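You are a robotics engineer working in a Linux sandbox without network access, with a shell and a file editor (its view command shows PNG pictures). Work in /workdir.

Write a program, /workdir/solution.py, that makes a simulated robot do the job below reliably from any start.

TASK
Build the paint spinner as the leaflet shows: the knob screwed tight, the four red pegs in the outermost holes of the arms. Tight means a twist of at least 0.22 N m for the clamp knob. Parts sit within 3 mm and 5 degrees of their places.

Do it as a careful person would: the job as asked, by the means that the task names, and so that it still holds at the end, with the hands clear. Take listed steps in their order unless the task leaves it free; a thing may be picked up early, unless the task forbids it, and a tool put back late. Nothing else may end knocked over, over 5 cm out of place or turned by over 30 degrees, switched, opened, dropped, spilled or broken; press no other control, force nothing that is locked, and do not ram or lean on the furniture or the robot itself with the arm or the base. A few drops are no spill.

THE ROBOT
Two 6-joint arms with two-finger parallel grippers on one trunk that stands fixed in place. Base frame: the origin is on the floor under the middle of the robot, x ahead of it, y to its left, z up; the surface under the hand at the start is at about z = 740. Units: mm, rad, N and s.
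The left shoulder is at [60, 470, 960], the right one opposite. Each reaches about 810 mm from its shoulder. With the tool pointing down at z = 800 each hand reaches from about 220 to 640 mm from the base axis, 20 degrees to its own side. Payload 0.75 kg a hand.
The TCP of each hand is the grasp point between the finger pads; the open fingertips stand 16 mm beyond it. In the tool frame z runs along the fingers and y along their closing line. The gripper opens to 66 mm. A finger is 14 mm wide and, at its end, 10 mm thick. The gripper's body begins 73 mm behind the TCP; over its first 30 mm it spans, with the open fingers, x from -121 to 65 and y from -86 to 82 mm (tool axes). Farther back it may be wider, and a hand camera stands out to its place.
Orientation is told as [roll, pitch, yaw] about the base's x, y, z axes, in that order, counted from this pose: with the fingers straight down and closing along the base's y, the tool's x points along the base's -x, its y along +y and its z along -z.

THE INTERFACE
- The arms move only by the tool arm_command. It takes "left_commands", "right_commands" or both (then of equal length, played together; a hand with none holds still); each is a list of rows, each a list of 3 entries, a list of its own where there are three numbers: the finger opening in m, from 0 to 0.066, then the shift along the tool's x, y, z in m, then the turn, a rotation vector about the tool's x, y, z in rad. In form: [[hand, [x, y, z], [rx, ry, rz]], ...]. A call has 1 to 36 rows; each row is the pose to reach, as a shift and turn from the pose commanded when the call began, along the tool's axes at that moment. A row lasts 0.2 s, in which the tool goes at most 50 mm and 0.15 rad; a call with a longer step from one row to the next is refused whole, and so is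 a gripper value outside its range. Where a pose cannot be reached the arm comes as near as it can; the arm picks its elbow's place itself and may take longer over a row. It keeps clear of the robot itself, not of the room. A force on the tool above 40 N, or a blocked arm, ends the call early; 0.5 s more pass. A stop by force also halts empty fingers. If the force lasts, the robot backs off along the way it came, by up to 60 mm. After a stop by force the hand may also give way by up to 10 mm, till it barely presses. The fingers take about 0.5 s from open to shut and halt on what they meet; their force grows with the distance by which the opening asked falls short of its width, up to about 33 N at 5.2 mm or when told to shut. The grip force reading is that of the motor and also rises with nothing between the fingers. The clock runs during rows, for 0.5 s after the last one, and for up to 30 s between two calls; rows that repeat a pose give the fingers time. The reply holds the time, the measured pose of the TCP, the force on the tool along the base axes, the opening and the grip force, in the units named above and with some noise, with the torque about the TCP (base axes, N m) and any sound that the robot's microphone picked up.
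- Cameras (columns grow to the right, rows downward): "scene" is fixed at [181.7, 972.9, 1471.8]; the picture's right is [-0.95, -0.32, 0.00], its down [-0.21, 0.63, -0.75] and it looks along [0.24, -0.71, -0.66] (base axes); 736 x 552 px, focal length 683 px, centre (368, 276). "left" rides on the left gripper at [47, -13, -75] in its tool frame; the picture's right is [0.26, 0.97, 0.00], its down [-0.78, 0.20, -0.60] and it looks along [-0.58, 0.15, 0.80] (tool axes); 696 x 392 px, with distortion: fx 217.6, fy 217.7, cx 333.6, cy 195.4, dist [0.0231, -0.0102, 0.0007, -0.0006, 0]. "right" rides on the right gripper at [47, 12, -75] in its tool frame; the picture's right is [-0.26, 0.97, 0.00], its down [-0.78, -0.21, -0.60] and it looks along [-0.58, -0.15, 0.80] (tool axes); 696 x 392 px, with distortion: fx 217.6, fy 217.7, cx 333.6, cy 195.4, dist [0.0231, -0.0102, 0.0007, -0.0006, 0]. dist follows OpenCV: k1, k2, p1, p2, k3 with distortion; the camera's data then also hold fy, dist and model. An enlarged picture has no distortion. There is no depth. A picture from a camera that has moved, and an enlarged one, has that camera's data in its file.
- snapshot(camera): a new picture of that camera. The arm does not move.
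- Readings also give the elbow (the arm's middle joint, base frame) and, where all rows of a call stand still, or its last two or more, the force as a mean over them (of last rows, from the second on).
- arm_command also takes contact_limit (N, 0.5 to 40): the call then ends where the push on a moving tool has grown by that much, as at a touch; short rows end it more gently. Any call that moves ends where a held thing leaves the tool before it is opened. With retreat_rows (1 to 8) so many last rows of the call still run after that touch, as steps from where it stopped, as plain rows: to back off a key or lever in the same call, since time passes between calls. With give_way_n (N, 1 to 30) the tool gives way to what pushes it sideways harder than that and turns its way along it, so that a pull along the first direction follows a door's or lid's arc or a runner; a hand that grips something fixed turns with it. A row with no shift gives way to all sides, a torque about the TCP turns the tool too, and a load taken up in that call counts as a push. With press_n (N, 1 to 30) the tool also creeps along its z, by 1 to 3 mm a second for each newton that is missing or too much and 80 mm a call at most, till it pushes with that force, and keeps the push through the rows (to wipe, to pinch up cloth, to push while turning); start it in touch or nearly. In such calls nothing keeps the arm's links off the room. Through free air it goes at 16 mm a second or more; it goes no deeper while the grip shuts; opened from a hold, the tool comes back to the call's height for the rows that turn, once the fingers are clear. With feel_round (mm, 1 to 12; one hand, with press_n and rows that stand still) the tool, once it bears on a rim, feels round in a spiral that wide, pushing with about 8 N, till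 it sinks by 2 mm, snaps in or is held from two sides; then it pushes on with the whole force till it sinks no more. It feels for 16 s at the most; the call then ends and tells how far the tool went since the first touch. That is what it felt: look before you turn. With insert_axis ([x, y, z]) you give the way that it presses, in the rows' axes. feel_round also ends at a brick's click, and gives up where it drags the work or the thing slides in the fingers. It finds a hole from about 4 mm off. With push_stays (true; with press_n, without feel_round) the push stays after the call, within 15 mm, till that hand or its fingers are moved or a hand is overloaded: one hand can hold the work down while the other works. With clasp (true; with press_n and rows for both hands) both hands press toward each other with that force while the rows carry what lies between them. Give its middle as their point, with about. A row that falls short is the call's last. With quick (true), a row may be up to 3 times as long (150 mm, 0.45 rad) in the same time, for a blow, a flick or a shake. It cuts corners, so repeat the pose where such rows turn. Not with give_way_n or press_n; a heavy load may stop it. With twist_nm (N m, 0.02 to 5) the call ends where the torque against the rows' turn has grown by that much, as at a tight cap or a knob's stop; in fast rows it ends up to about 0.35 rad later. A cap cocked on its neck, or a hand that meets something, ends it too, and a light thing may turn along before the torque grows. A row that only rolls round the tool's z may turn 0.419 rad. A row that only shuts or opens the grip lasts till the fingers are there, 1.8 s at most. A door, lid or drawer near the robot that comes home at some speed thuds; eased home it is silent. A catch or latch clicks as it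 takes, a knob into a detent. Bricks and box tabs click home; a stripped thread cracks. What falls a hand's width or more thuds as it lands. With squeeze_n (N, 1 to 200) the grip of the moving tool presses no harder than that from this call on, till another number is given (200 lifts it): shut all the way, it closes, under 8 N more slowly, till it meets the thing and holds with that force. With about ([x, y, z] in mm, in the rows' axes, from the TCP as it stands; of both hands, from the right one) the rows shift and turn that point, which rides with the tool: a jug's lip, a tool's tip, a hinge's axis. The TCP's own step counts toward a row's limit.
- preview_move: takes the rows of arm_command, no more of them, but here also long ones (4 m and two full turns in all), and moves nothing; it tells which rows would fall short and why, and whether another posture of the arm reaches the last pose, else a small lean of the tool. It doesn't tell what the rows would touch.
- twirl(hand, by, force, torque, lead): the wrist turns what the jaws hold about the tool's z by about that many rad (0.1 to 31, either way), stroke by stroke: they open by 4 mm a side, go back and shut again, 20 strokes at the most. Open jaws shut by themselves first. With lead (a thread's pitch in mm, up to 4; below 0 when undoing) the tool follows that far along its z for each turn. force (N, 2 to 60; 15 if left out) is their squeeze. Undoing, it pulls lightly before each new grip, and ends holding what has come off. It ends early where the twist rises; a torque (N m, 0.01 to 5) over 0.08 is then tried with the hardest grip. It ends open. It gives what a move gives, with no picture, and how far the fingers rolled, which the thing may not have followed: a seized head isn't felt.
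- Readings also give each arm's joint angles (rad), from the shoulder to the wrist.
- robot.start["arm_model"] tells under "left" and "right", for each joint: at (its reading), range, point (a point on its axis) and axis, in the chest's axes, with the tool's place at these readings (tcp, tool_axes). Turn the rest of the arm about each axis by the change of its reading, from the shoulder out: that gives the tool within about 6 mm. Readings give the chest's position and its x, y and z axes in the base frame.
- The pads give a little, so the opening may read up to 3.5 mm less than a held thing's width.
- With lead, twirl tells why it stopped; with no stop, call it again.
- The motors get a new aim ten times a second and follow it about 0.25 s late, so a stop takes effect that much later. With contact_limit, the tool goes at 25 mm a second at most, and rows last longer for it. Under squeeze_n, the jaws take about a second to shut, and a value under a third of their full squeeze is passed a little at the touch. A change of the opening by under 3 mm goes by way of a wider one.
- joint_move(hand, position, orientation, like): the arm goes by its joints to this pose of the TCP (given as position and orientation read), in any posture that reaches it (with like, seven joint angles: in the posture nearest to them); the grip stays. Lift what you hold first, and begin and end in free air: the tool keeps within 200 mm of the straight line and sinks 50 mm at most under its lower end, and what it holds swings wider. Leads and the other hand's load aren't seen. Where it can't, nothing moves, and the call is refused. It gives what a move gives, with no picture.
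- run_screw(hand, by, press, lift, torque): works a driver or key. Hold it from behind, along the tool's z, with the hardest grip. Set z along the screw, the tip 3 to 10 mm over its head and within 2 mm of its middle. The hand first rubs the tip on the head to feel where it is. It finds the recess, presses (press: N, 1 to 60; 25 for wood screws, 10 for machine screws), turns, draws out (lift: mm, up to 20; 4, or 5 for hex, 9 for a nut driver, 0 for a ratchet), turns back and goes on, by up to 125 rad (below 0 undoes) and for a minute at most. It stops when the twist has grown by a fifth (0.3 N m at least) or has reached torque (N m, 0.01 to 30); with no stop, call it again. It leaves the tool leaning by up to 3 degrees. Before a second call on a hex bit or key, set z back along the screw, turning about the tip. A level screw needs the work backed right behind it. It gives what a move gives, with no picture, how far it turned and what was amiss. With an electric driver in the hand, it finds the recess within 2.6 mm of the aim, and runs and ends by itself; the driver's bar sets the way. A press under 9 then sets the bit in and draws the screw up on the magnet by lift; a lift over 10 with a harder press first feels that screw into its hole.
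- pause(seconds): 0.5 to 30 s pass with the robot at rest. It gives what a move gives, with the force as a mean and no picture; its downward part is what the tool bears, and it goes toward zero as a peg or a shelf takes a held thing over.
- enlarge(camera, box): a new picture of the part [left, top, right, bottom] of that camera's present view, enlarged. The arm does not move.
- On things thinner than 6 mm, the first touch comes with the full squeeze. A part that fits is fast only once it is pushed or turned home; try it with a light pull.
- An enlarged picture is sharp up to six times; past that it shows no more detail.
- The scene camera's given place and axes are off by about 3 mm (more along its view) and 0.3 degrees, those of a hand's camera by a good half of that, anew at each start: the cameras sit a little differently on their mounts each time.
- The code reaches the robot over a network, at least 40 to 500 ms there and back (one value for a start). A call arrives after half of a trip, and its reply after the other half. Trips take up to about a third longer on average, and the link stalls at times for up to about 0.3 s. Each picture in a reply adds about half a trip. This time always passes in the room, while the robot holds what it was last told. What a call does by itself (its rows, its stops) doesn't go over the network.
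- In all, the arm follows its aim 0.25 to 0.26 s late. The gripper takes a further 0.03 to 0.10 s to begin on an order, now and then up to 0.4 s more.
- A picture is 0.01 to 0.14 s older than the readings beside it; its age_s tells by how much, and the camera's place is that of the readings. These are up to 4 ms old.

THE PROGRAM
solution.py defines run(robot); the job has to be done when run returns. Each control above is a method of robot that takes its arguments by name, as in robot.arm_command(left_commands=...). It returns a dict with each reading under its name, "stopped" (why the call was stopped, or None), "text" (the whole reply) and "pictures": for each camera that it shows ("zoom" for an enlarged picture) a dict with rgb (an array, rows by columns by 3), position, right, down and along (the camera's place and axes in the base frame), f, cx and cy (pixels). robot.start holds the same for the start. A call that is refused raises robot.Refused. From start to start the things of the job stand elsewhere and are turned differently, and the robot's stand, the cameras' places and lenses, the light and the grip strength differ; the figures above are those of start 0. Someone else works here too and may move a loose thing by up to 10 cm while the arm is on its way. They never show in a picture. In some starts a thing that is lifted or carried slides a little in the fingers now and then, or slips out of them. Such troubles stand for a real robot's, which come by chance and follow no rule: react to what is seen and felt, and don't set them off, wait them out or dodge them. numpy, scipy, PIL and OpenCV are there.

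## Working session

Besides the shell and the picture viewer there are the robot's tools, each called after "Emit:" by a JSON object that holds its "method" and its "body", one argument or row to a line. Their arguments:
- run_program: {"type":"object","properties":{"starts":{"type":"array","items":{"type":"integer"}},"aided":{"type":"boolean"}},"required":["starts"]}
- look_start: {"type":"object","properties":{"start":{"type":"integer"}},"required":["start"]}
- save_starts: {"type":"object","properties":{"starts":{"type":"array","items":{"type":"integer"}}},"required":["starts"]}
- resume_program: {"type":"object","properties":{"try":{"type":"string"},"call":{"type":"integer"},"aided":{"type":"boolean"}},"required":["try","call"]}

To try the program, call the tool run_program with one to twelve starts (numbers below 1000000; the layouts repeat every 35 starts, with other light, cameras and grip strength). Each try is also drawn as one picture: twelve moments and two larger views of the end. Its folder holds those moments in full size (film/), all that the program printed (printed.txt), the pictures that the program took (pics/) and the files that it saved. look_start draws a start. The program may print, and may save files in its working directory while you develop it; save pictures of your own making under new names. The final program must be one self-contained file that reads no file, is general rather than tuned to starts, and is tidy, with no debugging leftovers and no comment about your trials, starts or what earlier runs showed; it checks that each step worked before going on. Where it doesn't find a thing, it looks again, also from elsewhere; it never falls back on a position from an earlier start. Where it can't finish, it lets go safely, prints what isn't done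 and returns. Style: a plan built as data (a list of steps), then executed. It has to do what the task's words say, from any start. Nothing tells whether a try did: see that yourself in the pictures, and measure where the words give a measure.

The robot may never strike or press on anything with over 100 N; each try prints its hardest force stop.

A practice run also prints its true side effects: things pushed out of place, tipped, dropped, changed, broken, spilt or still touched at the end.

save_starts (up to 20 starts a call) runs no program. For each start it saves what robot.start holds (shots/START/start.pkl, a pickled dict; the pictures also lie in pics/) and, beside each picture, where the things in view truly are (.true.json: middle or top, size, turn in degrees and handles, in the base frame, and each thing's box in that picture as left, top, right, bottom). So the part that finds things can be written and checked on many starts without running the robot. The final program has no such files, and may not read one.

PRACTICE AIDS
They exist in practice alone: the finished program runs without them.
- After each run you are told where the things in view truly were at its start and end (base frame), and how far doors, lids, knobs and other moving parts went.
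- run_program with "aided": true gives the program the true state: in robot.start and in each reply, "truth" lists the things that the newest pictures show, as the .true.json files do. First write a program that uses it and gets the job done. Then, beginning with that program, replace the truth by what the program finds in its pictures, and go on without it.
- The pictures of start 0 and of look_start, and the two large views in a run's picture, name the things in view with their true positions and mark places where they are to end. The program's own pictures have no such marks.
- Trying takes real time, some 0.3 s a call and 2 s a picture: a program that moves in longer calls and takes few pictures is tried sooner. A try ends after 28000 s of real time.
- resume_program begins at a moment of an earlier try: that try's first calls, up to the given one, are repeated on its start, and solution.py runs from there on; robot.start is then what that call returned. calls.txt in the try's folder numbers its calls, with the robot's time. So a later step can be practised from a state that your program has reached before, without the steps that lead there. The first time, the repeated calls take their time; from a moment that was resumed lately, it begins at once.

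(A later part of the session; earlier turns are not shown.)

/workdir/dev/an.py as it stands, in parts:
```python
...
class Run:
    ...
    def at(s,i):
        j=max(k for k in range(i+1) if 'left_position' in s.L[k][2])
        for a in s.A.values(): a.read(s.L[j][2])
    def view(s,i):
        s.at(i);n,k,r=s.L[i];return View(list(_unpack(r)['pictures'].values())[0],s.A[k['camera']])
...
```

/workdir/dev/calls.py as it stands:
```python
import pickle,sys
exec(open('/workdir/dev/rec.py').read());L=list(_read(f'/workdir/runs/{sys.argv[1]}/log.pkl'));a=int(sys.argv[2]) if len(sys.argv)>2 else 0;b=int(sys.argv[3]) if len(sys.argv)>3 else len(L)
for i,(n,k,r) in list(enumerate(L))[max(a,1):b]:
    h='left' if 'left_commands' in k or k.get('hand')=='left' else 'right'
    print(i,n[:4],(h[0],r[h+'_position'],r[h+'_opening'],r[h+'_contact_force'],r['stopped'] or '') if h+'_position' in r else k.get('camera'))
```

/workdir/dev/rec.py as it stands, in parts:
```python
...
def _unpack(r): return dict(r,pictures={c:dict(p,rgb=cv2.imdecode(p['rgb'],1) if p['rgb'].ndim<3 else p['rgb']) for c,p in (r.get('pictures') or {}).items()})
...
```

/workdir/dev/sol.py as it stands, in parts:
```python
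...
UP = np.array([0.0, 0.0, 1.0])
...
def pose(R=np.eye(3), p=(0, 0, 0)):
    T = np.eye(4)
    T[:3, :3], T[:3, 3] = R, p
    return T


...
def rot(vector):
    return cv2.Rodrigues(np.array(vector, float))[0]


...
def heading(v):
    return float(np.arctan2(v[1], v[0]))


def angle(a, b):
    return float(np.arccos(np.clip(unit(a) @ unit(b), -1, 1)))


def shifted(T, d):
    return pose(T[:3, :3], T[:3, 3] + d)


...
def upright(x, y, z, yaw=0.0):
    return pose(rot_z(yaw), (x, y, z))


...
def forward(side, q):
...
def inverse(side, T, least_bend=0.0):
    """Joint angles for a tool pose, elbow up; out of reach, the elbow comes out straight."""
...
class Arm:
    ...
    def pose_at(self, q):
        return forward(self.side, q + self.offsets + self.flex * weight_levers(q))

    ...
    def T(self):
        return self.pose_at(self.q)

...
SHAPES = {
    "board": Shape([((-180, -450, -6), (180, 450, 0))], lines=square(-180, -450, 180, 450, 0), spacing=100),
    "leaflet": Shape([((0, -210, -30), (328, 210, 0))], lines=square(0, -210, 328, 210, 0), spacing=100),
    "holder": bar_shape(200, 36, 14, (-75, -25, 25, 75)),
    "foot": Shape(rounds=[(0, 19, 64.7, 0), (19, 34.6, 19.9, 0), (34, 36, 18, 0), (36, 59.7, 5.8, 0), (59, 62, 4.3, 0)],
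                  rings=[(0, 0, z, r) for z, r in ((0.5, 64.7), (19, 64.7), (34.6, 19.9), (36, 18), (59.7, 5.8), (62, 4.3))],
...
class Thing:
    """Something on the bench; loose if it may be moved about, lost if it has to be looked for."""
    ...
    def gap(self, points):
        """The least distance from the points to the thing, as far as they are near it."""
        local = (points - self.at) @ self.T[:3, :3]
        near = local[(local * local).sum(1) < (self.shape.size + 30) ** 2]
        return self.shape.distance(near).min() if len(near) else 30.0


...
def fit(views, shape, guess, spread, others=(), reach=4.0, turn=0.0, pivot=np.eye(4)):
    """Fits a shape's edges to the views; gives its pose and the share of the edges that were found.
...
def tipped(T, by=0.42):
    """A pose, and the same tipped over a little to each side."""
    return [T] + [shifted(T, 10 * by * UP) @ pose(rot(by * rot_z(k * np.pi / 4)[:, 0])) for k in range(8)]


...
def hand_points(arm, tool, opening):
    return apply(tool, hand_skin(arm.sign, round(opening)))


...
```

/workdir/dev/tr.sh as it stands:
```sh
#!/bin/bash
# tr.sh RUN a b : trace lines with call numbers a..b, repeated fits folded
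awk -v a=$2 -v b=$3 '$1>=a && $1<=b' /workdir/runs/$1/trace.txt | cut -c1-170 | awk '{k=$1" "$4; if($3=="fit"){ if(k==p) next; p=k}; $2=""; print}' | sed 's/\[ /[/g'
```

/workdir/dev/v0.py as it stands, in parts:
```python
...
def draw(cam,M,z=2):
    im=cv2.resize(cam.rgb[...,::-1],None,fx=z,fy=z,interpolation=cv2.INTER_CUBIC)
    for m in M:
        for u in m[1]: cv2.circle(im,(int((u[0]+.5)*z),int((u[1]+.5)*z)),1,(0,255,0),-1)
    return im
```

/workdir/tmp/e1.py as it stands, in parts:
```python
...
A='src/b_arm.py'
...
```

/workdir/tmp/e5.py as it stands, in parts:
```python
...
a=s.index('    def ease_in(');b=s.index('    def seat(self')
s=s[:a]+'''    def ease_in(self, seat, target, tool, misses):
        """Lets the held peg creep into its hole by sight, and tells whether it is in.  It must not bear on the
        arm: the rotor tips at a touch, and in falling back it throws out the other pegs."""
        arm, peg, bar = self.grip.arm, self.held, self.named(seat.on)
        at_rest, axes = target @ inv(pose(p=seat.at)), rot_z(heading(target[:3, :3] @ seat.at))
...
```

```bash
cd /workdir/dev; cat mont.py; python mont.py 036_start30 133 136 140 143 158 162 166 171 175 216 220 224; ls -t ../tmp | head -3; ./tr.sh 036_start30 100 137
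```

```text
import pickle,sys,cv2,numpy as np
L=pickle.load(open(f'/workdir/runs/{sys.argv[1]}/log.pkl','rb'));ims=[]
for i in map(int,sys.argv[2:]):
    p=list(L[i][2]['pictures'].values())[0];im=cv2.resize(p['rgb'][...,::-1],(520,293),interpolation=cv2.INTER_AREA).copy();cv2.putText(im,str(i),(4,16),0,.55,(0,255,255),2);ims.append(im)
while len(ims)%3: ims.append(ims[0]*0)
cv2.imwrite('/workdir/tmp/a.png',np.vstack([np.hstack(ims[i:i+3]) for i in range(0,len(ims),3)]))
src_036
e5.py
exp_l.py
104  fit bowl 0.87 d [-0.2 0.9 -0.4] tilt 0.0
106  fit bowl 0.92 d [0. -0.2 -0.7] tilt 0.2
114  seat bowl(0, 0, 22) l0/0.00(0.0)@[334. 260.]
114  line_up bowl(0, 0, 22)
116  fit collar 0.95 d [3.8 -1.2 -1.3] tilt 0.4
120  fit collar 0.94 d [0. -0.1 -0.2] tilt 0.6
120  fit foot 0.77 d [-0. 1.4 0.7] tilt 0.2
131  lower off [0. -0.3 -1.2] F [-3. 0.5 5.5] w 3.6
132  fit collar 0.95 d [-0.1 -0.3 0.2] tilt 0.8
132  sits True [0.3 -0.5 -1.1] tilt 0.6
135  check_seated bowl[334. 261. 768.] bowl(0, 0, 22)
136  fit bowl 0.82 d [-0.1 -0.4 -0.4] tilt 0.2
136  sits True [-0.1 -0.4 -0.4] tilt 0.3
136  seen_on True colour 0.00
136  free_hand
136  fit_part bearing(0, 0, 36)
136  sits False [183.6 68.9 -34.4] tilt 0.1
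136  take bearing[517. 330. 748.] l0/0.00(0.5)@[517. 330.]Traceback (most recent call last):
  File "/workdir/dev/mont.py", line 4, in <module>
    p=list(L[i][2]['pictures'].values())[0];im=cv2.resize(p['rgb'][...,::-1],(520,293),interpolation=cv2.INTER_AREA).copy();cv2.putText(im,str(i),(4,16),0,.55,(0,255,255),2);ims.append(im)
           ~^^^
IndexError: tuple index out of range
```

```bash
cd /workdir/dev; cat > mont.py <<'E'
from an import *
r=Run(sys.argv[1]);ims=[]
for i in map(int,sys.argv[2:]):
    p=list(_unpack(r.L[i][2])['pictures'].values())[0];im=cv2.resize(p['rgb'][...,::-1],(520,293),interpolation=cv2.INTER_AREA).copy();cv2.putText(im,str(i),(4,16),0,.55,(0,255,255),2);ims.append(im)
while len(ims)%3: ims.append(ims[0]*0)
cv2.imwrite('/workdir/tmp/a.png',np.vstack([np.hstack(ims[i:i+3]) for i in range(0,len(ims),3)]))
E
sed -i 's/^r=Run(sys.argv\[1\]);ims=\[\]/import an\nfrom an import _unpack\nr=Run(sys.argv[1]);ims=[]/' mont.py; python mont.py 036_start30 132 136 140 143 158 162 166 171 175 216 220 224
```

```text
(no output)
```

View /workdir/tmp/a.png

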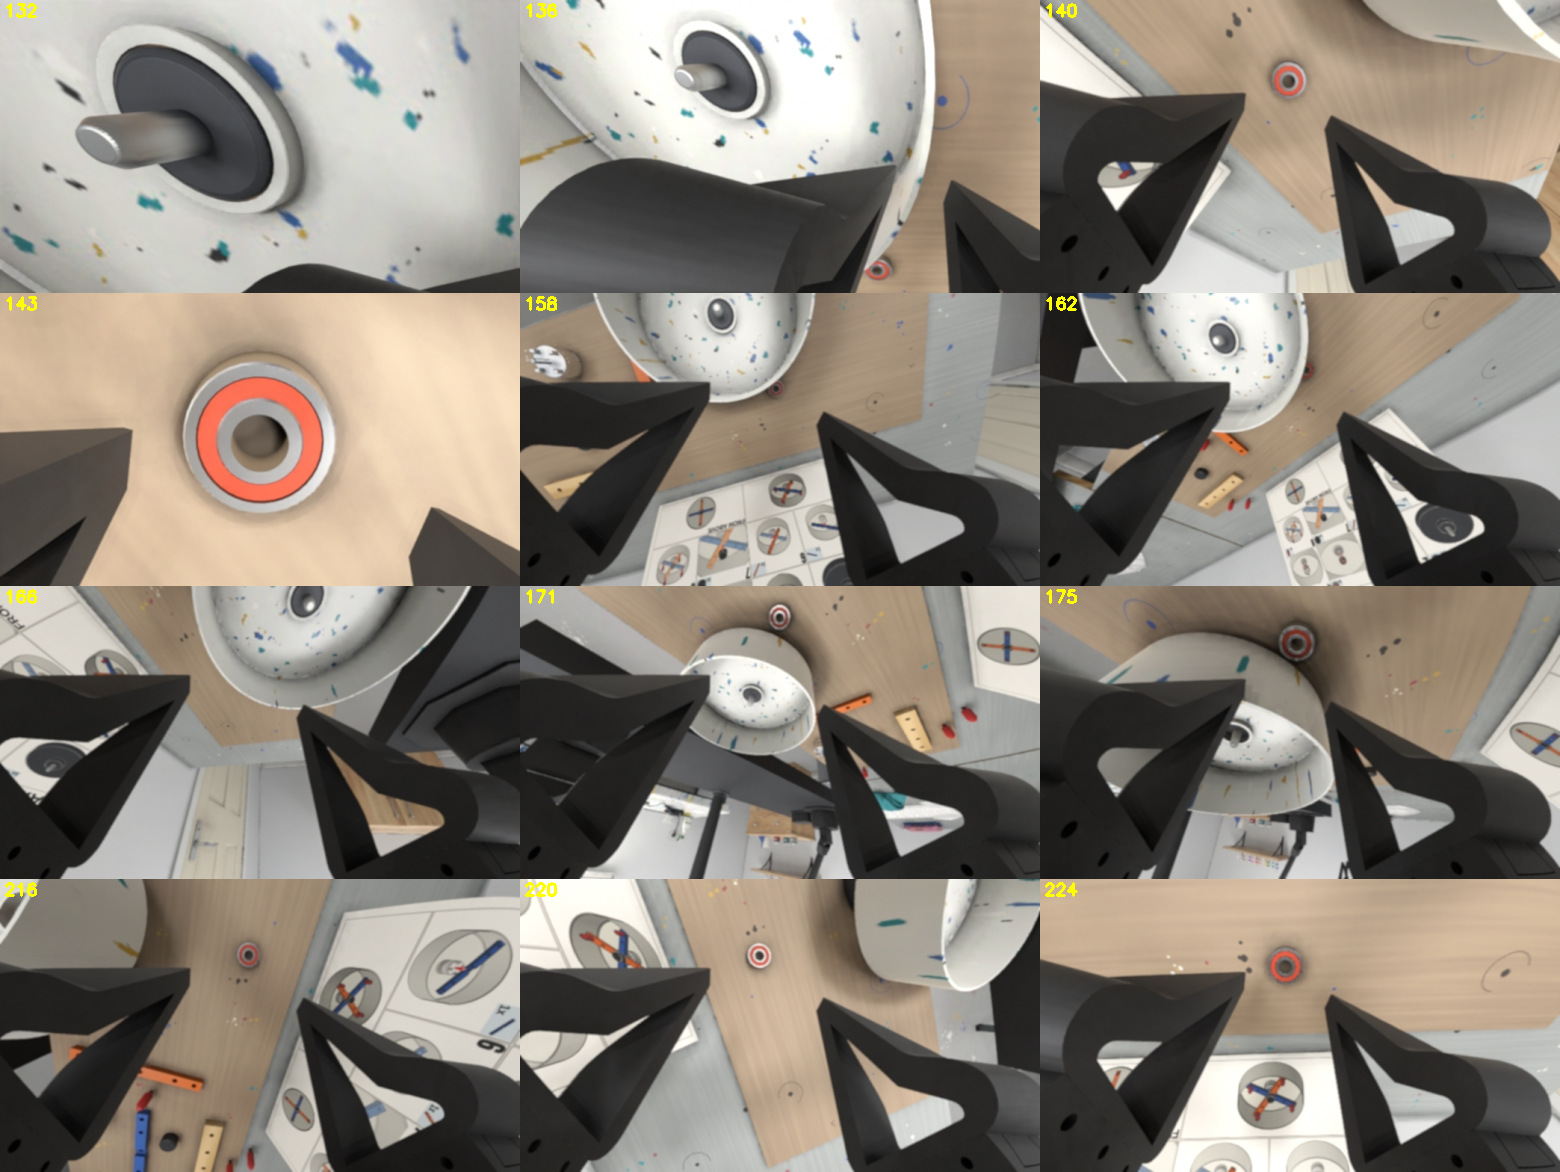

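```bash
cd /workdir/dev; cat > t30.py <<'E'
from an import *
r=Run('036_start30')
ims=[]
for i in (136,140,158,162,166,171,175,216,220):
    v=r.view(i);T0=upright(334,261,768)
    best=max((fit([v],SHAPES['bowl'],shifted(T,(0,0,dz)),(8,8,10,.1,.1,.1),(),12) for T in tipped(T0,0.15) for dz in (0,15,30)),key=lambda f:f[1])
    print(i,best[0][:3,3],'tilt',np.degrees(angle(best[0][:3,2],UP)).round(1),best[0][:2,2]*100,round(best[1],2))
    im=draw(v,[(SHAPES['bowl'],T0,())],(520,293));cv2.putText(im,str(i),(4,16),0,.55,(0,255,255),2);ims.append(im)
cv2.imwrite('/workdir/tmp/a.png',np.vstack([np.hstack(ims[i:i+3]) for i in range(0,len(ims),3)]))
E
python t30.py; python calls.py 036_start30 130 153
```

```text
136 [333.6 260.7 768.2] tilt 0.1 [ 0.3 -0.1] 0.8
140 [335.3 259.  770.1] tilt 0.7 [-0.3  1.2] 1.0
158 [332.7 260.2 767.4] tilt 0.6 [0.8 0.7] 0.81
162 [332.5 260.1 767.1] tilt 0.8 [1.2 0.8] 0.75
166 [332.9 260.6 768.1] tilt 0.5 [-0.7 -0.4] 0.88
171 [332.2 260.8 769.4] tilt 0.5 [0.6 0.6] 0.65
175 [335.2 259.3 796.3] tilt 8.9 [ -2.2 -15.4] 0.48
216 [332.3 258.8 767. ] tilt 8.3 [14.1  3.3] 0.18
220 [326.  251.2 793.5] tilt 9.7 [  9.  -14.3] 0.36
130 arm_ ('l', [365.0, 378.9, 839.0], 3.6, [0.0, -2.2, 0.0], '')
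131 arm_ ('l', [365.5, 379.0, 838.3], 3.6, [-3.0, 0.5, 5.5], '')
132 enla left
133 arm_ ('l', [365.8, 378.9, 838.3], 3.6, [-1.2, -0.7, -2.6], '')
134 arm_ ('l', [365.9, 379.2, 838.4], 20.9, [1.2, 0.0, -1.2], '')
135 arm_ ('l', [366.0, 378.0, 885.0], 20.9, [0.6, 0.7, -4.0], '')
136 enla left
137 arm_ ('l', [521.7, 332.3, 840.6], 20.9, [1.5, -0.4, 2.1], '')
138 join ('l', [520.9, 332.5, 840.0], 20.9, [-3.3, 0.8, 0.9], '')
139 arm_ ('l', [520.7, 332.4, 839.9], 50.0, [-0.5, -0.2, 1.1], '')
140 snap left
141 arm_ ('l', [517.2, 334.0, 802.2], 50.0, [0.9, -1.1, 1.8], '')
142 arm_ ('l', [517.0, 334.2, 802.3], 50.0, [-0.4, -0.5, -2.9], '')
143 enla left
144 arm_ ('l', [519.6, 334.4, 780.7], 50.0, [0.5, -0.2, 2.6], '')
145 arm_ ('l', [517.9, 335.0, 779.4], 50.0, [5.5, -1.4, -2.8], '')
146 enla left
147 arm_ ('l', [520.5, 334.5, 771.0], 50.0, [0.7, -0.3, 1.9], '')
148 arm_ ('l', [520.8, 334.8, 764.6], 50.0, [-0.2, -0.3, 2.5], '')
149 arm_ ('l', [520.5, 334.5, 764.5], 50.0, [3.9, -0.7, -0.9], '')
150 arm_ ('l', [520.4, 334.6, 764.5], 30.0, [3.0, -0.7, 0.1], '')
151 arm_ ('l', [518.7, 335.0, 782.6], 30.0, [0.2, -0.2, -4.0], '')
152 arm_ ('l', [433.5, 299.3, 891.4], 0.0, [-4.2, 2.4, -0.6], 'stopped in row 23 (left hand): the held thing left the tool; the commanded pose is now the measured one')
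```

View /workdir/tmp/a.png

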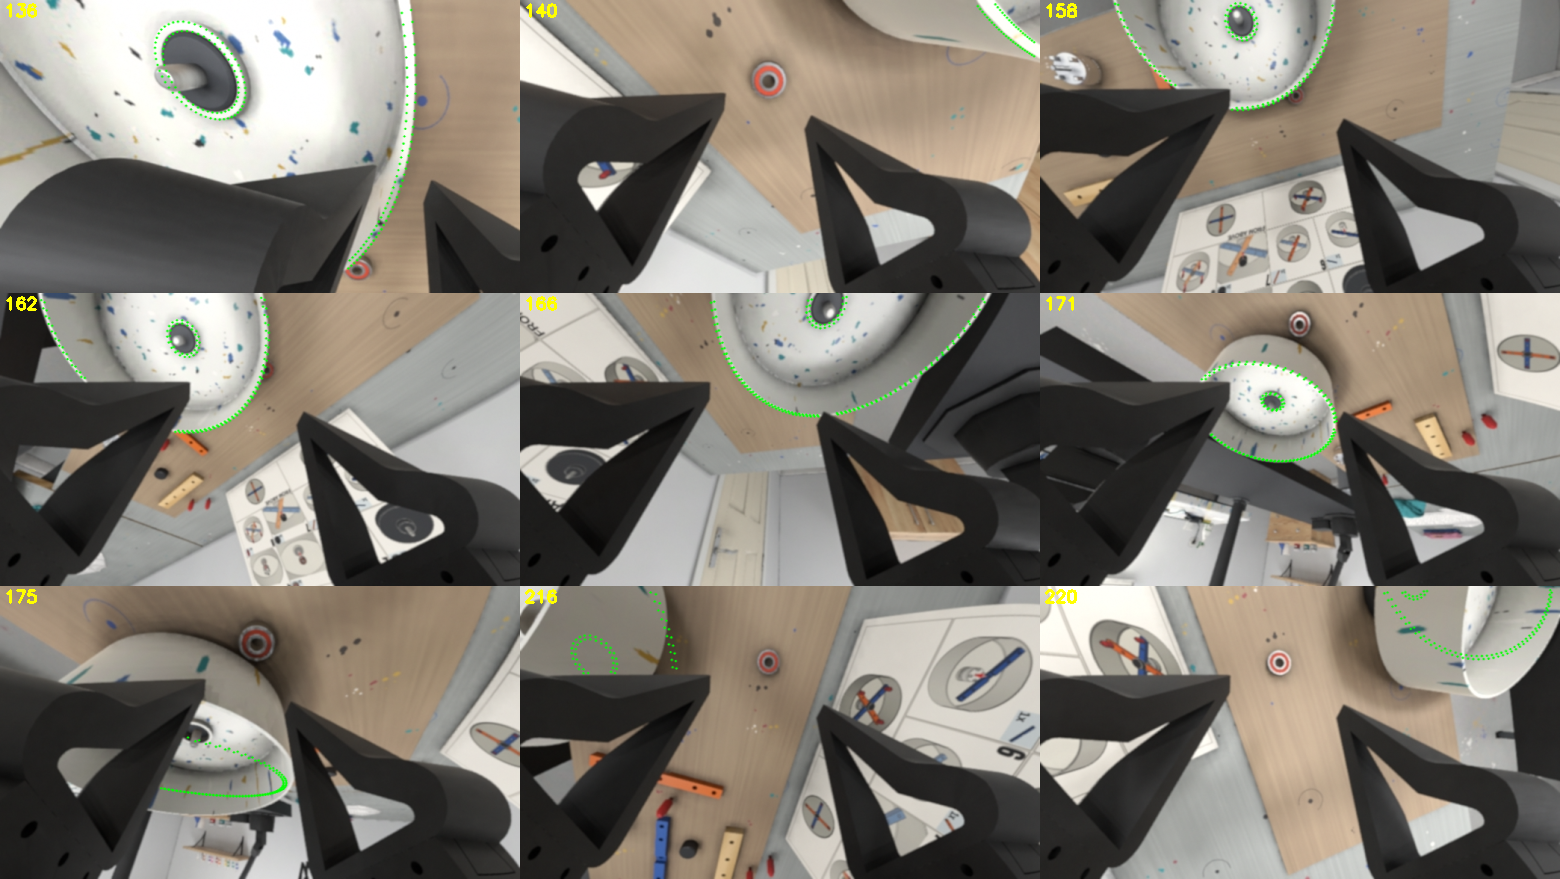

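```bash
cd /workdir/dev; python calls.py 036_start30 169 192 | cut -c1-130; cat > t30.py <<'E'
from an import *
r=Run('036_start30')
def show(i,side='left',every=1):
    r.at(i-1);a=r.A[side];T0=a.T;raw=forward(side,a.q)
    rows=r.L[i][1][side+'_commands']
    bowl=Thing('bowl',upright(334,261,768))
    for k,row in list(enumerate(rows))[::every]:
        q=inverse(side,raw@pose(rot(row[2]),1000*np.array(row[1])));T=a.pose_at(q)
        pts=hand_points(a,T,a.width)
        print(k+1,T[:3,3],np.round(q,2),'gap %.1f'%bowl.gap(pts),'low %.0f'%pts[:,2].min())
    r.at(i);print('end',a.T[:3,3],a.force,bowl.gap(hand_points(a,a.T,a.width)),a.width)
show(172)
ims=[]
for i in (175,178,181):
    v=r.view(i);T0=upright(334,261,768)
    best=max((fit([v],SHAPES['bowl'],shifted(T,(0,0,dz)),(8,8,10,.1,.1,.1),(),12) for tl in (.1,.2,.3) for T in tipped(T0,tl) for dz in (0,15)),key=lambda f:f[1])
    print(i,best[0][:3,3],'tilt',np.degrees(angle(best[0][:3,2],UP)).round(1),best[0][:2,2]*100,round(best[1],2))
    ims.append(draw(v,[(SHAPES['bowl'],T0,())],(696,392)))
cv2.imwrite('/workdir/tmp/a.png',np.hstack(ims))
E
python t30.py
```

```text
169 join ('l', [494.1, 336.7, 990.1], 65.9, [-2.7, 1.1, -0.6], '')
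170 arm_ ('l', [494.0, 336.8, 990.0], 65.9, [-2.6, 0.9, 0.5], '')
171 snap left
172 arm_ ('l', [479.1, 331.2, 851.3], 65.1, [14.8, 7.2, 15.6], '')
173 join ('l', [478.7, 332.2, 851.3], 65.7, [-1.4, 1.4, 4.0], '')
174 arm_ ('l', [478.9, 333.7, 851.3], 49.9, [0.4, 1.3, 3.7], '')
175 snap left
176 arm_ ('l', [480.5, 334.9, 823.7], 49.7, [14.5, 9.6, 17.3], '')
177 arm_ ('l', [480.0, 335.4, 822.8], 49.6, [10.5, 13.9, 19.2], '')
178 enla left
179 arm_ ('l', [463.0, 320.5, 777.2], 50.0, [5.3, 2.6, 3.6], '')
180 arm_ ('l', [463.2, 319.8, 780.9], 50.0, [1.7, 0.2, -4.8], '')
181 enla left
182 arm_ ('l', [465.7, 319.1, 772.3], 50.0, [-4.2, 3.0, 6.7], '')
183 arm_ ('l', [467.6, 321.4, 771.8], 49.7, [0.4, -1.2, -3.3], '')
184 arm_ ('l', [468.4, 320.1, 774.2], 49.7, [7.3, -2.7, -4.0], '')
185 arm_ ('l', [470.9, 320.5, 775.3], 49.7, [0.2, -0.1, -3.1], '')
186 arm_ ('l', [471.0, 319.7, 770.5], 49.8, [1.1, 1.4, 9.0], '')
187 arm_ ('l', [470.9, 319.8, 770.6], 49.6, [2.8, 1.4, 1.8], '')
188 arm_ ('l', [470.2, 319.3, 770.7], 29.8, [4.0, 0.4, 2.0], '')
189 arm_ ('l', [469.5, 320.3, 791.4], 29.8, [6.3, 0.7, -4.2], '')
190 arm_ ('l', [437.9, 276.6, 918.3], 29.8, [2.1, 0.5, -0.4], 'stopped in row 17 (left hand): the force on the tool passed its lim
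191 arm_ ('l', [438.5, 277.1, 918.2], 29.8, [0.8, 0.2, 0.6], '')
1 [492.5 337.7 988.5] [-0.2  0.5  1.1 -0.2  1.8  2.3] gap 30.0 low 970
2 [489.6 337.5 987.5] [-0.2  0.5  1.1 -0.3  1.7  2.3] gap 30.0 low 969
3 [485.3 334.8 970.6] [-0.2  0.5  1.2 -0.3  1.7  2.3] gap 30.0 low 952
4 [478.9 330.7 945.3] [-0.2  0.5  1.3 -0.3  1.6  2.2] gap 30.0 low 927
5 [470.7 327.1 903.4] [-0.2  0.5  1.4 -0.4  1.5  2.2] gap 30.0 low 884
6 [465.7 324.5 886.7] [-0.2  0.5  1.4 -0.4  1.5  2.2] gap 22.6 low 868
7 [463.2 323.2 878.4] [-0.2  0.6  1.5 -0.4  1.4  2.2] gap 13.7 low 859
8 [462.6 323.4 855. ] [-0.2  0.6  1.5 -0.4  1.4  2.2] gap 3.2 low 836
9 [462.  323.6 831.7] [-0.2  0.6  1.5 -0.4  1.3  2.2] gap 2.8 low 813
10 [462.  323.6 831.7] [-0.2  0.6  1.5 -0.4  1.3  2.2] gap 2.8 low 813
end [475.3 332.1 848.6] [14.8  7.2 15.6] 18.815002500464914 65.1
175 [343.5 271.9 784.6] tilt 11.8 [14.1 14.9] 0.46
178 [334. 261. 768.] tilt 0.0 [0. 0.] 0.0
181 [334. 261. 768.] tilt 0.0 [0. 0.] 0.0
```

View /workdir/tmp/a.png

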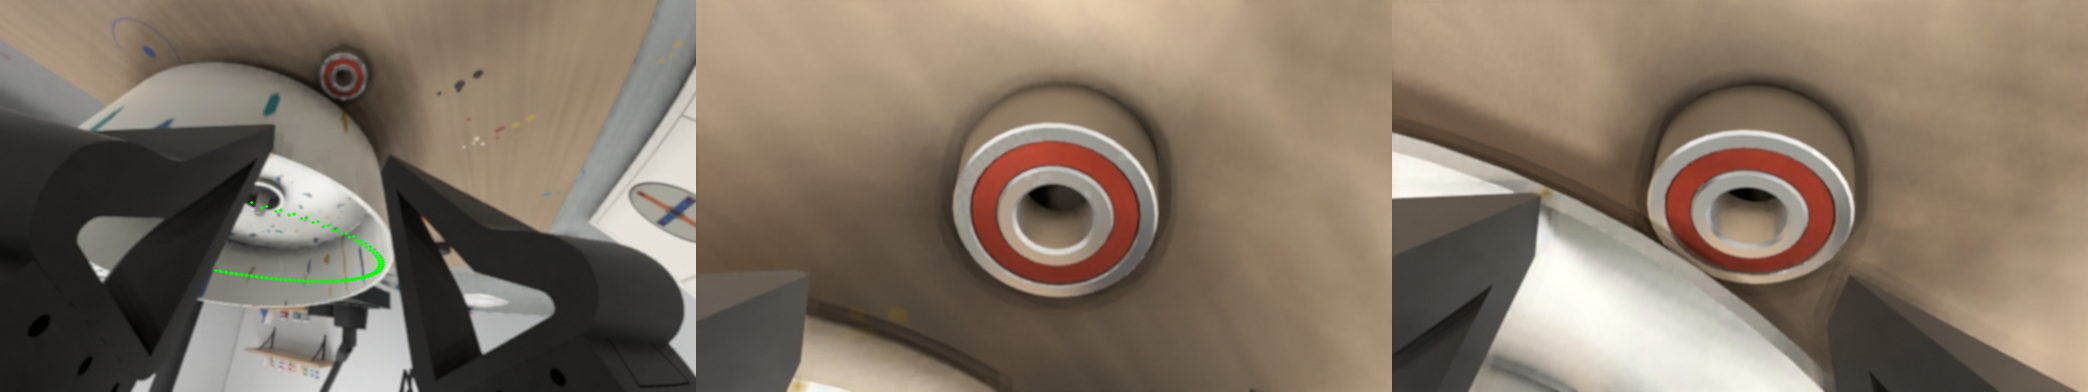

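```bash
cd /workdir/dev; ./tr.sh 036_start31 36 70 | head -50; python calls.py 036_start31 44 61 | cut -c1-150; python mont.py 036_start31 48 51 54 64 68 72; cat > t31.py <<'E'
from an import *
r=Run('036_start31')
i=58;side='left'
r.at(i-1);a=r.A[side];raw=forward(side,a.q)
for k,row in list(enumerate(r.L[i][1][side+'_commands']))[:20]:
    q=inverse(side,raw@pose(rot(row[2]),1000*np.array(row[1])));T=a.pose_at(q)
    print(k+1,T[:3,3],'yaw %.2f'%heading(T[:3,0]),np.round(T[:3,2],2))
E
python t31.py
```

```text
40  survey cpu 74 board[440. 287. 745.] holder[541. -5. 747.] foot[396. 360. 746.] bowl[437. 645. 745.] blue arm[265. 16. 745.] orange arm[468. 25. 746.] hub[2
40  free_hand
40  make_room
40  put_aside blue arm[265. 16. 745.]
40  take blue arm[265. 16. 745.] l30/0.00(1.2)@[265. 16.]
44  fit blue arm 0.90 d [0. 0.1 0. ] tilt 2.9
44  fit orange arm 0.94 d [1.6 0.3 -1.1] tilt 0.8
44  fit hub 0.73 d [0.7 1.8 1.2] tilt 0.3
47  fit blue arm 0.90 d [-0.7 0.1 -0.5] tilt 0.6
50  fit blue arm 0.94 d [0.4 -0. -0.9] tilt 0.5
57  stand l30/0.00(0.0)@[539. 329.]
58  TROUBLE the left hand was stopped: stopped in row 12 (left hand): the held thing left the tool; the commanded pose is now the measured one
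58  free_hand
60  make_room
60  find blue arm[280. 39. 833.]
60  lookout
64  fit blue arm 0.37 d [-2.8 -0. -0.2] tilt 0.3
64  lookout
68  fit blue arm 0.14 d [-7.8 -0.5 -1.6] tilt 7.5
68  lookout
44 snap left
45 arm_ ('l', [263.6, -21.4, 798.1], 38.0, [0.8, -0.8, 1.4], '')
46 arm_ ('l', [263.2, -21.1, 796.7], 38.0, [2.9, -6.5, -2.3], '')
47 enla left
48 arm_ ('l', [262.7, -20.4, 776.7], 38.0, [-3.7, 7.8, 1.5], '')
49 arm_ ('l', [263.7, -24.6, 782.2], 38.0, [0.4, -1.3, -3.5], '')
50 enla left
51 arm_ ('l', [263.8, -22.6, 766.3], 38.0, [0.6, -2.3, 1.8], '')
52 arm_ ('l', [264.0, -23.2, 768.3], 38.0, [-0.5, 1.8, -3.6], '')
53 arm_ ('l', [264.6, -24.6, 768.8], 38.0, [1.5, -3.9, -2.8], '')
54 arm_ ('l', [264.7, -24.0, 762.8], 37.9, [-3.7, 8.2, 4.5], '')
55 arm_ ('l', [264.4, -23.5, 762.7], 37.9, [-2.6, 3.7, 0.5], '')
56 arm_ ('l', [264.9, -24.2, 762.7], 20.0, [1.8, -4.4, 0.3], '')
57 arm_ ('l', [264.0, -22.4, 778.7], 20.0, [0.3, 1.2, -3.9], '')
58 arm_ ('l', [281.8, -1.6, 848.4], 0.2, [-4.3, 7.6, 0.0], 'stopped in row 12 (left hand): the held thing left the tool; the commanded pose is now the
59 arm_ ('l', [280.8, -2.3, 848.4], 0.2, [-3.9, 6.8, 1.2], '')
60 arm_ ('l', [282.4, -5.4, 883.2], 0.2, [2.4, -3.9, -1.8], '')
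1 [263.8 -13.7 782.1] yaw 1.55 [-0.1  0.  -1. ]
2 [263.9 -13.6 790.7] yaw 1.55 [-0.1  0.  -1. ]
3 [264.1 -13.8 803.7] yaw 1.55 [-0.1  0.  -1. ]
4 [264.2 -13.9 816.7] yaw 1.55 [-0.1  0.  -1. ]
5 [264.3 -14.1 829.7] yaw 1.55 [-0.1  0.  -1. ]
6 [264.3 -14.2 838.4] yaw 1.55 [-0.1  0.  -1. ]
7 [264.4 -14.2 842.7] yaw 1.55 [-0.1  0.  -1. ]
8 [267.2  -8.4 840.2] yaw 1.54 [-0.1  0.  -1. ]
9 [273.6  -0.9 840.1] yaw 1.54 [-0.1  0.  -1. ]
10 [283.2  10.3 840. ] yaw 1.53 [-0.1  0.  -1. ]
11 [292.7  21.6 839.9] yaw 1.52 [-0.1  0.  -1. ]
12 [302.3  32.8 839.8] yaw 1.51 [-0.1  0.  -1. ]
13 [311.9  44.1 839.8] yaw 1.50 [-0.1  0.  -1. ]
14 [321.5  55.3 839.8] yaw 1.49 [-0.1  0.  -1. ]
15 [331.1  66.6 839.8] yaw 1.48 [-0.1  0.  -1. ]
16 [340.7  77.8 839.9] yaw 1.47 [-0.1  0.  -1. ]
17 [350.3  89.1 840. ] yaw 1.46 [-0.1  0.  -1. ]
18 [359.9 100.3 840.2] yaw 1.46 [-0.1  0.  -1. ]
19 [369.5 111.5 840.4] yaw 1.45 [-0.1  0.  -1. ]
20 [379.1 122.8 840.6] yaw 1.44 [-0.1  0.  -1. ]Traceback (most recent call last):
  File "/workdir/dev/mont.py", line 6, in <module>
    p=list(_unpack(r.L[i][2])['pictures'].values())[0];im=cv2.resize(p['rgb'][...,::-1],(520,293),interpolation=cv2.INTER_AREA).copy();cv2.putText(im,str(i),(4,16),0,.55,(0,255,255),2);ims.append(im)
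      ~~~~~~~~~~~~~~~~~~~~~~~~~~~~~~~~~~~~~~~~~~~~~^^^
IndexError: list index out of range
```

View /workdir/tmp/a.png

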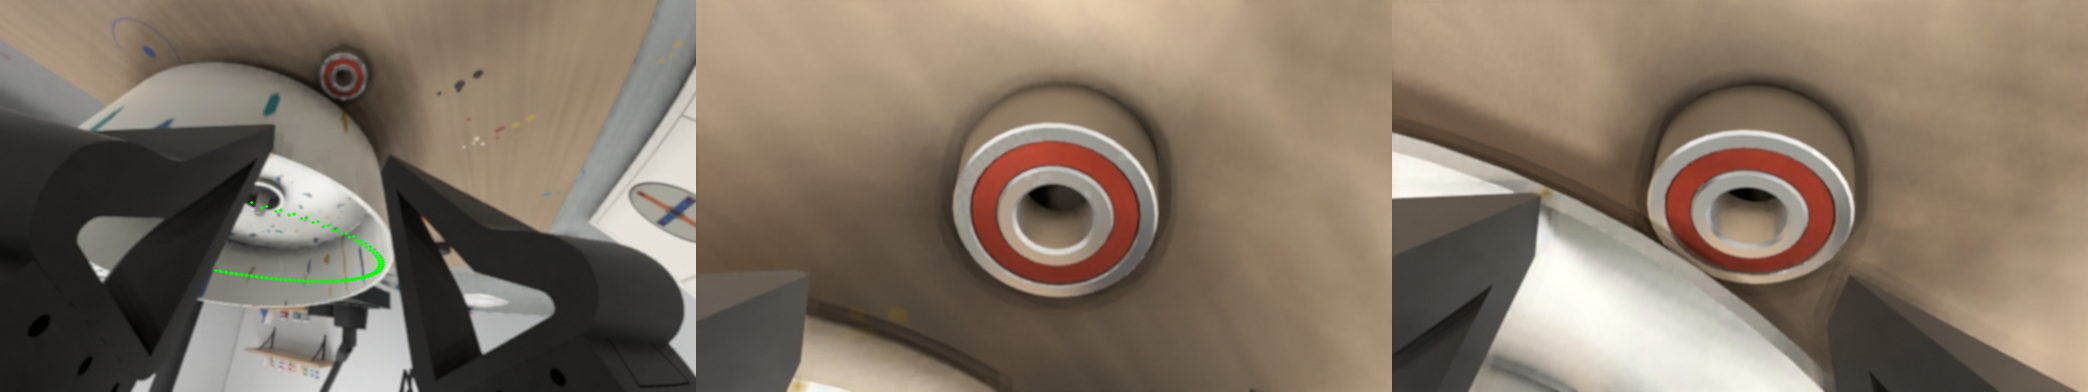

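```bash
cd /workdir/dev; python mont.py 036_start31 44 47 50 64 68 72; grep -n "" ../runs/036_start31/printed.txt | head -3; python - <<'E'
from an import *
r=Run('036_start31')
print(r.L[58][2]['text'][-600:]);print(r.L[59][2]['text'][-200:])
E
cat ../src/f_parts.py | sed -n 60,132p
```

```text
1:stand the foot within reach: the left hand was stopped: stopped in row 12 (left hand): the held thing left the tool; the commanded pose is now the measured one
2:stand the foot within reach: the blue arm is nowhere to be seen
3:stand the foot within reach: the blue arm is nowhere to be seen
8, 253.8, 1145.8]
right_position: [260.6, -519.5, 1026.6]
right_orientation: [0.002, 0.019, 0.009]
right_contact_force: [-0.2, -0.2, 0.1]
right_moment: [0.02, 0.0, -0.03]
right_opening: 66.0
right_grasp_force: 0.0
right_joint angles: [-0.239, -0.489, 0.0, 2.149, -0.002, 1.503, -0.248]
right_elbow: [-26.5, -448.6, 1255.0]
left joints allow a turn about the tool's z of: [2.443, -3.491]
chest position: [0.0, 0.2, 959.9]
chest axes: [[1.0, 0.0, 0.0], [0.0, 1.0, 0.0], [0.0, 0.0, 1.0]]
heard: thud
stopped in row 12 (left hand): the held thing left the tool; the commanded pose is now the measured one
]
right_elbow: [-26.5, -448.6, 1255.0]
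left joints allow a turn about the tool's z of: [2.443, -3.491]
chest position: [0.0, 0.2, 959.9]
chest axes: [[1.0, 0.0, 0.0], [0.0, 1.0, 0.0], [0.0, 0.0, 1.0]]
KINDS = {
    "board": Kind((0.12, 0.17, -0.04), -0.2, np.pi),
    "holder": Kind((0.16, 0.3, 0.18), 13.5, np.pi),
    "foot": Kind((-0.02, -0.03, -0.55), 18.5),
    "bowl": Kind((0, 0.03, 0.3), 83.5),
    "bearing": Kind((0.6, 0.17, -0.3), 9.5),
    "hub": Kind((0, 0.01, 0.3), 29.5, np.pi / 2),
    "blue arm": Kind((-0.43, -0.5, -0.3), 11.5, np.pi),
    "orange arm": Kind((0.63, 0.8, -0.3), 11.5, np.pi),
    "knob": Kind((0, 0, -0.88), 15),
    "peg": Kind((1.17, 0.04, -0.72), 25),
}


ROLLERS = ("bearing", "hub", "knob", "peg")


def on_its_side(name):
    """The pose of a round part that has fallen over, from the spot on the floor under its middle."""
    shape = SHAPES[name]
    return pose(rot_y(np.pi / 2), (-shape.skin[:, 2].mean(), 0, shape.radius))


@dataclasses.dataclass
class Hold:
    """How a part is gripped: its width between the fingers, the height of the pads over its
    bottom, their places across it and, for a bar, along it, and how much wider the fingers open."""
    width: float
    height: float
    across: float = 0.0
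    along: tuple = (0.0,)
    play: float = 18.0


BAR_HOLD = Hold(20, 5.5, along=(-80, -55, -30, 30, 55, 80))
HOLDS = {"foot": Hold(40, 28), "bowl": Hold(3, 57.5, across=122), "bearing": Hold(32, 5.5), "hub": Hold(48, 19),
         "blue arm": BAR_HOLD, "orange arm": BAR_HOLD, "knob": Hold(34, 8), "peg": Hold(16, 22.5, play=10)}


@dataclasses.dataclass(eq=False)
class Thing:
    """Something on the bench; loose if it may be moved about, lost if it has to be looked for."""
    name: str
    T: np.ndarray
    loose: bool = False
    lost: bool = False

    @property
    def shape(self):
        return SHAPES[self.name]

    @property
    def at(self):
        return self.T[:3, 3]

    @property
    def skin(self):
        return apply(self.T, self.shape.skin)

    @property
    def lying(self):
        return self.T[2, 2] < 0.6

    @property
    def on_bench(self):
        """Whether it stands on the board or the table."""
        return self.T[2, 2] > 0.93 and self.at[2] < BOARD_Z + 10

    def gap(self, points):
        """The least distance from the points to the thing, as far as they are near it."""
        local = (points - self.at) @ self.T[:3, :3]
        near = local[(local * local).sum(1) < (self.shape.size + 30) ** 2]
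        return self.shape.distance(near).min() if len(near) else 30.0Traceback (most recent call last):
  File "/workdir/dev/mont.py", line 6, in <module>
    p=list(_unpack(r.L[i][2])['pictures'].values())[0];im=cv2.resize(p['rgb'][...,::-1],(520,293),interpolation=cv2.INTER_AREA).copy();cv2.putText(im,str(i),(4,16),0,.55,(0,255,255),2);ims.append(im)
      ~~~~~~~~~~~~~~~~~~~~~~~~~~~~~~~~~~~~~~~~~~~~~^^^
IndexError: list index out of range
```

View /workdir/tmp/a.png

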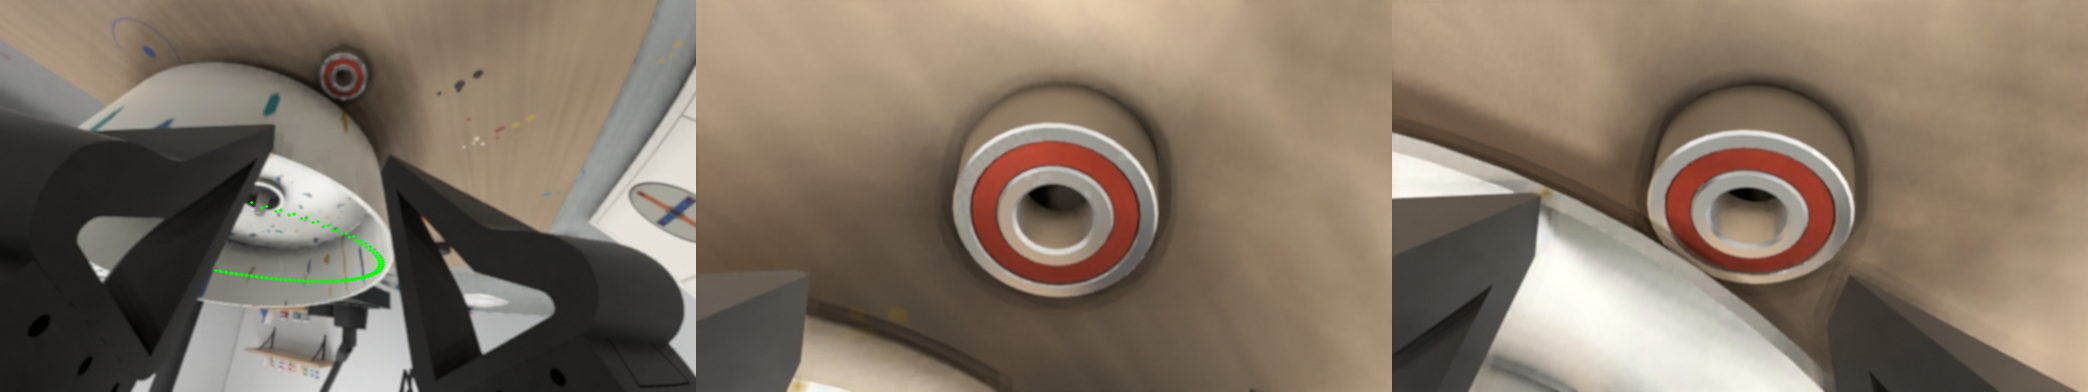

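```bash
cd /workdir/dev; sed -i 's/^    p=list(_unpack/    while not r.L[i][2].get("pictures"): i+=1\n    p=list(_unpack/' mont.py; python mont.py 036_start31 44 47 50 64 68 72
```

```text
(no output)
```

View /workdir/tmp/a.png

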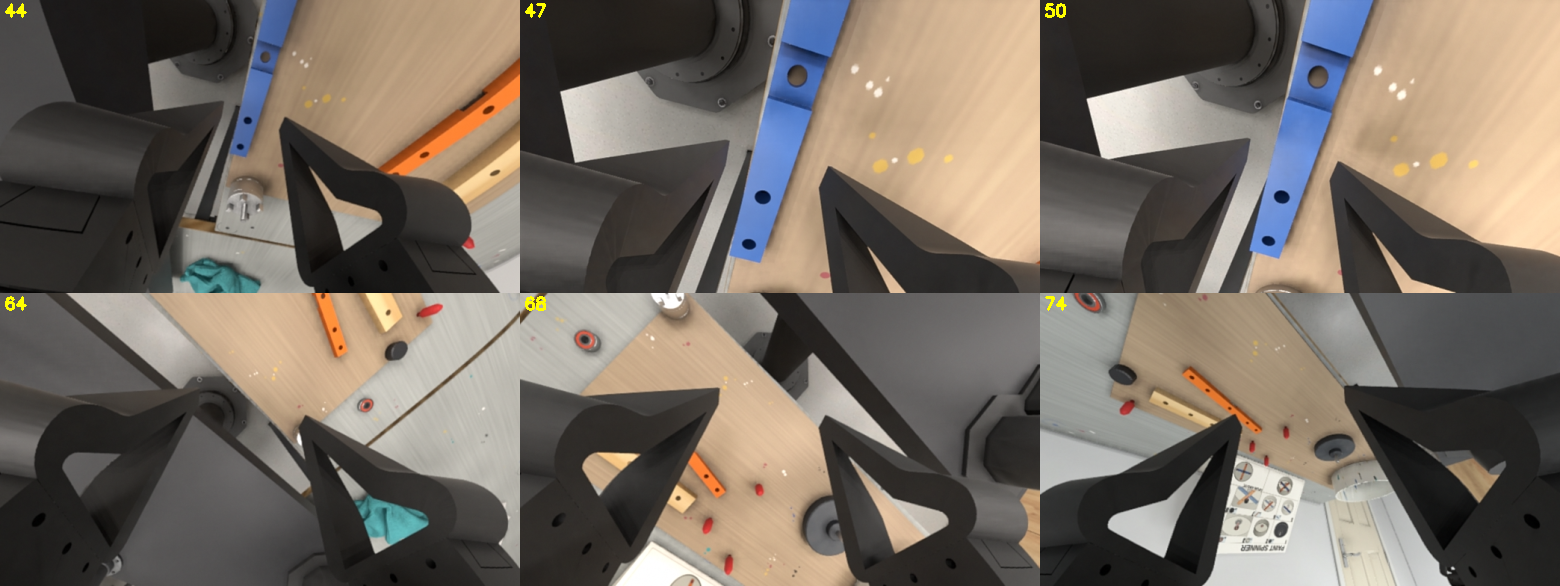

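```bash
cd /workdir; for d in runs/02[789]_* runs/03[0126]_*; do if grep -q "left the tool\|has slipped\|not seen in the fingers" $d/printed.txt; then echo "$d: $(grep -c "left the tool\|has slipped\|not seen in the fingers" $d/printed.txt) $(grep -m1 "left the tool\|has slipped\|not seen in the fingers" $d/printed.txt | cut -c1-90) | $(grep -c 'not done' $d/printed.txt)"; fi; done; ls -d runs/02[789]_* runs/03[0126]_* | wc -l; cat dev/tplan.py; cd dev; grep -n "survey" ../runs/036_start27/trace.txt | cut -c1-600; grep -n TROUBLE ../runs/036_start27/trace.txt | head -4 | cut -c1-150
```

```text
runs/027_start0: 1 put the hub on the bearing: the hub is not seen in the fingers | 1
runs/028_start0: 1 lay the blue arm on the hub: the left hand was stopped: stopped in row 24 (left hand): the | 1
runs/030_start0: 2 put the hub on the bearing: the right hand was stopped: stopped in row 18 (right hand): th | 1
runs/030_start11: 1 put the pegs in the outermost holes: the peg has slipped | 1
runs/030_start12: 2 put the pegs in the outermost holes: the peg is not seen in the fingers | 0
runs/030_start14: 3 put the bowl on the foot: the bowl is not seen in the fingers | 1
runs/030_start17: 2 lay the orange arm across it: the orange arm has slipped | 1
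runs/030_start44: 1 lay the orange arm across it: the orange arm is not seen in the fingers | 1
runs/031_start41: 1 put the bowl on the foot: the left hand was stopped: stopped in row 10 (left hand): the he | 0
runs/031_start49: 1 lay the blue arm on the hub: the left hand was stopped: stopped in row 9 (left hand): the  | 0
runs/032_start57: 1 put the hub on the bearing: the left hand was stopped: stopped in row 11 (left hand): the  | 0
runs/032_start81: 2 stand the foot within reach: the left hand was stopped: stopped in row 10 (left hand): the | 0
runs/036_start24: 1 lay the blue arm on the hub: the left hand was stopped: stopped in row 10 (left hand): the | 0
runs/036_start30: 3 put the bearing on the spindle: the left hand was stopped: stopped in row 23 (left hand):  | 1
runs/036_start31: 1 stand the foot within reach: the left hand was stopped: stopped in row 12 (left hand): the | 1
runs/036_start33: 1 lay the orange arm across it: the left hand was stopped: stopped in row 7 (left hand): the | 0
57
import sys;sys.path.insert(0,'dev')
from lay import *
import sol,pickle,time,re
np.set_printoptions(precision=0,suppress=True,linewidth=200)
class R:pass
def fmt(r): return '%s%d/%.2f(%.1f)'%(r.grip.arm.side[0],r.grip.along,r.grip.lean,r.cost) if r.grip else 'NONE'
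class Sim(Builder):
    def __init__(s,k):
        r=R();r.start=pickle.load(open(f'shots/{k}/start.pkl','rb'));super().__init__(r);s.k=k;s.log=[];s.arrows=[]
    def survey(s):
        W=[Thing(n,T,n in HOLDS) for n,T in items(s.k)]
        if not any(t.name=='board' for t in W): W.append(Thing('board',upright(*([t for t in W if t.name=='holder'][0].at[:2]-(105,-290)),746)))
        s.things=W;s.first=[(t.name,t.T.copy()) for t in W];W.append(Thing('leaflet',s.named('board').T@LEAFLET_ON_BOARD))
        for t in W:
            if t.loose: t.T=s.stances(t)[0][0]
    def take(s,t,r): s.held,s.grip,s.pick=t,r.grip,r
    def lift(s,*a):pass
    def find(s,t):pass
    def tighten(s):
        f=s.brake_pose();s.log.append('brake (%.1f)'%(s.worker.partner.strain(f[0]) if f else 99))
    def withdraw(s):pass
    def empty_holes(s,seats): return [x for x in seats if not any(t.name=='peg' and not t.loose and norm(t.at-s.place_of(x)[:3,3])<5 for t in s.things)]
    def stand(s,r):
        t=s.held;s.log.append('%s %s %s>%s'%('aside' if s.coming else 'stage',t.name.split()[0],fmt(s.pick),fmt(r)));s.arrows.append((t.at.copy(),r.T[:3,3],(0,0,255) if s.coming else (0,255,255)));t.T=r.T;s.held=None
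    def seat(s,seat,r):
        t=s.held;s.log.append('%s %s>%s'%(t.name.split()[0],fmt(s.pick),fmt(r)))
        if t.name=='peg':
            d=r.T[:3,3]-apply(r.tool,r.grip.arm.mount[:3,3]);s.pegs=getattr(s,'pegs',[])+['%s%.2f s%d a%d j%.1f'%(r.grip.arm.side[0],r.grip.lean,np.degrees(angle(d,-UP)),abs(np.degrees(wrap(heading(d)-heading(r.T[:3,3]-s.named('hub').at),np.pi))),r.grip.arm.joints(r.tool)[2])]
        t.T=r.T@pose(rot_z(s.k*.4*(t.name=='hub')));t.loose=False;s.held=None
    def slide(s,foot,site):
        p=cheapest(foot.T,any_grip('foot',s.arms),s.but(foot),way=site-foot.at);s.log.append('slide %d %s'%(norm(site-foot.at),fmt(p)));s.arrows.append((foot.at.copy(),site,(255,0,0)));foot.T=pose(p=site)
if __name__=='__main__':
    ims=[]
    for k in map(int,sys.argv[1:]):
        t=time.time();s=Sim(k)
        for title,f,*a in PLAN:
            try: getattr(s,f.__name__)(*a)
            except Trouble as e: s.log.append('FAIL %s'%e);break
        ims.append(drawlay(s.first,str(k),s.arrows));print(k,len(s.log),'%.0fs'%(time.time()-t),'; '.join(l for l in s.log if l.startswith(('FAIL','aside','slide')) or max(map(float,re.findall(r'\(([0-9.]+)\)',l)))>2.9),'\n    ',s.named('foot').at[:2],getattr(s,'pegs',''),flush=True)
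    sheet(ims)
5:  49  122  survey cpu 70 board[443.  -3. 745.] holder[ 549. -293.  746.] foot[437.  37. 746.] bowl[445. 362. 746.] blue arm[ 415. -294.  745.] orange arm[ 456. -466.  743.] hub[ 312. -374.  746.] knob[ 485. -288.  746.] bearing[267. -39. 746.] peg[ 306. -151.  745.] peg[ 553. -142.  745.] peg[567.   2. 745.] leaflet[646.   0. 741.] peg[ 777. -292.  736.]
68: 182  295    TROUBLE something has been moved
174: 507  807    TROUBLE the blue arm does not go on
667:1313 2062   TROUBLE the peg is out of reach
687:1326 2080   TROUBLE the peg is out of reach
```

Emit:
{"method": "save_starts", "body": {
  "starts": [24,25,26,27,28,29,30,31,32,33]
}}

```text
shots/24: start.pkl, pics/000_scene.true.json, pics/000_right.true.json, pics/000_left.true.json
shots/25: start.pkl, pics/000_scene.true.json, pics/000_right.true.json, pics/000_left.true.json
shots/26: start.pkl, pics/000_scene.true.json, pics/000_right.true.json, pics/000_left.true.json
shots/27: start.pkl, pics/000_scene.true.json, pics/000_right.true.json, pics/000_left.true.json
shots/28: start.pkl, pics/000_scene.true.json, pics/000_right.true.json, pics/000_left.true.json
shots/29: start.pkl, pics/000_scene.true.json, pics/000_right.true.json, pics/000_left.true.json
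shots/30: start.pkl, pics/000_scene.true.json, pics/000_right.true.json, pics/000_left.true.json
shots/31: start.pkl, pics/000_scene.true.json, pics/000_right.true.json, pics/000_left.true.json
shots/32: start.pkl, pics/000_scene.true.json, pics/000_right.true.json, pics/000_left.true.json
shots/33: start.pkl, pics/000_scene.true.json, pics/000_right.true.json, pics/000_left.true.json
```

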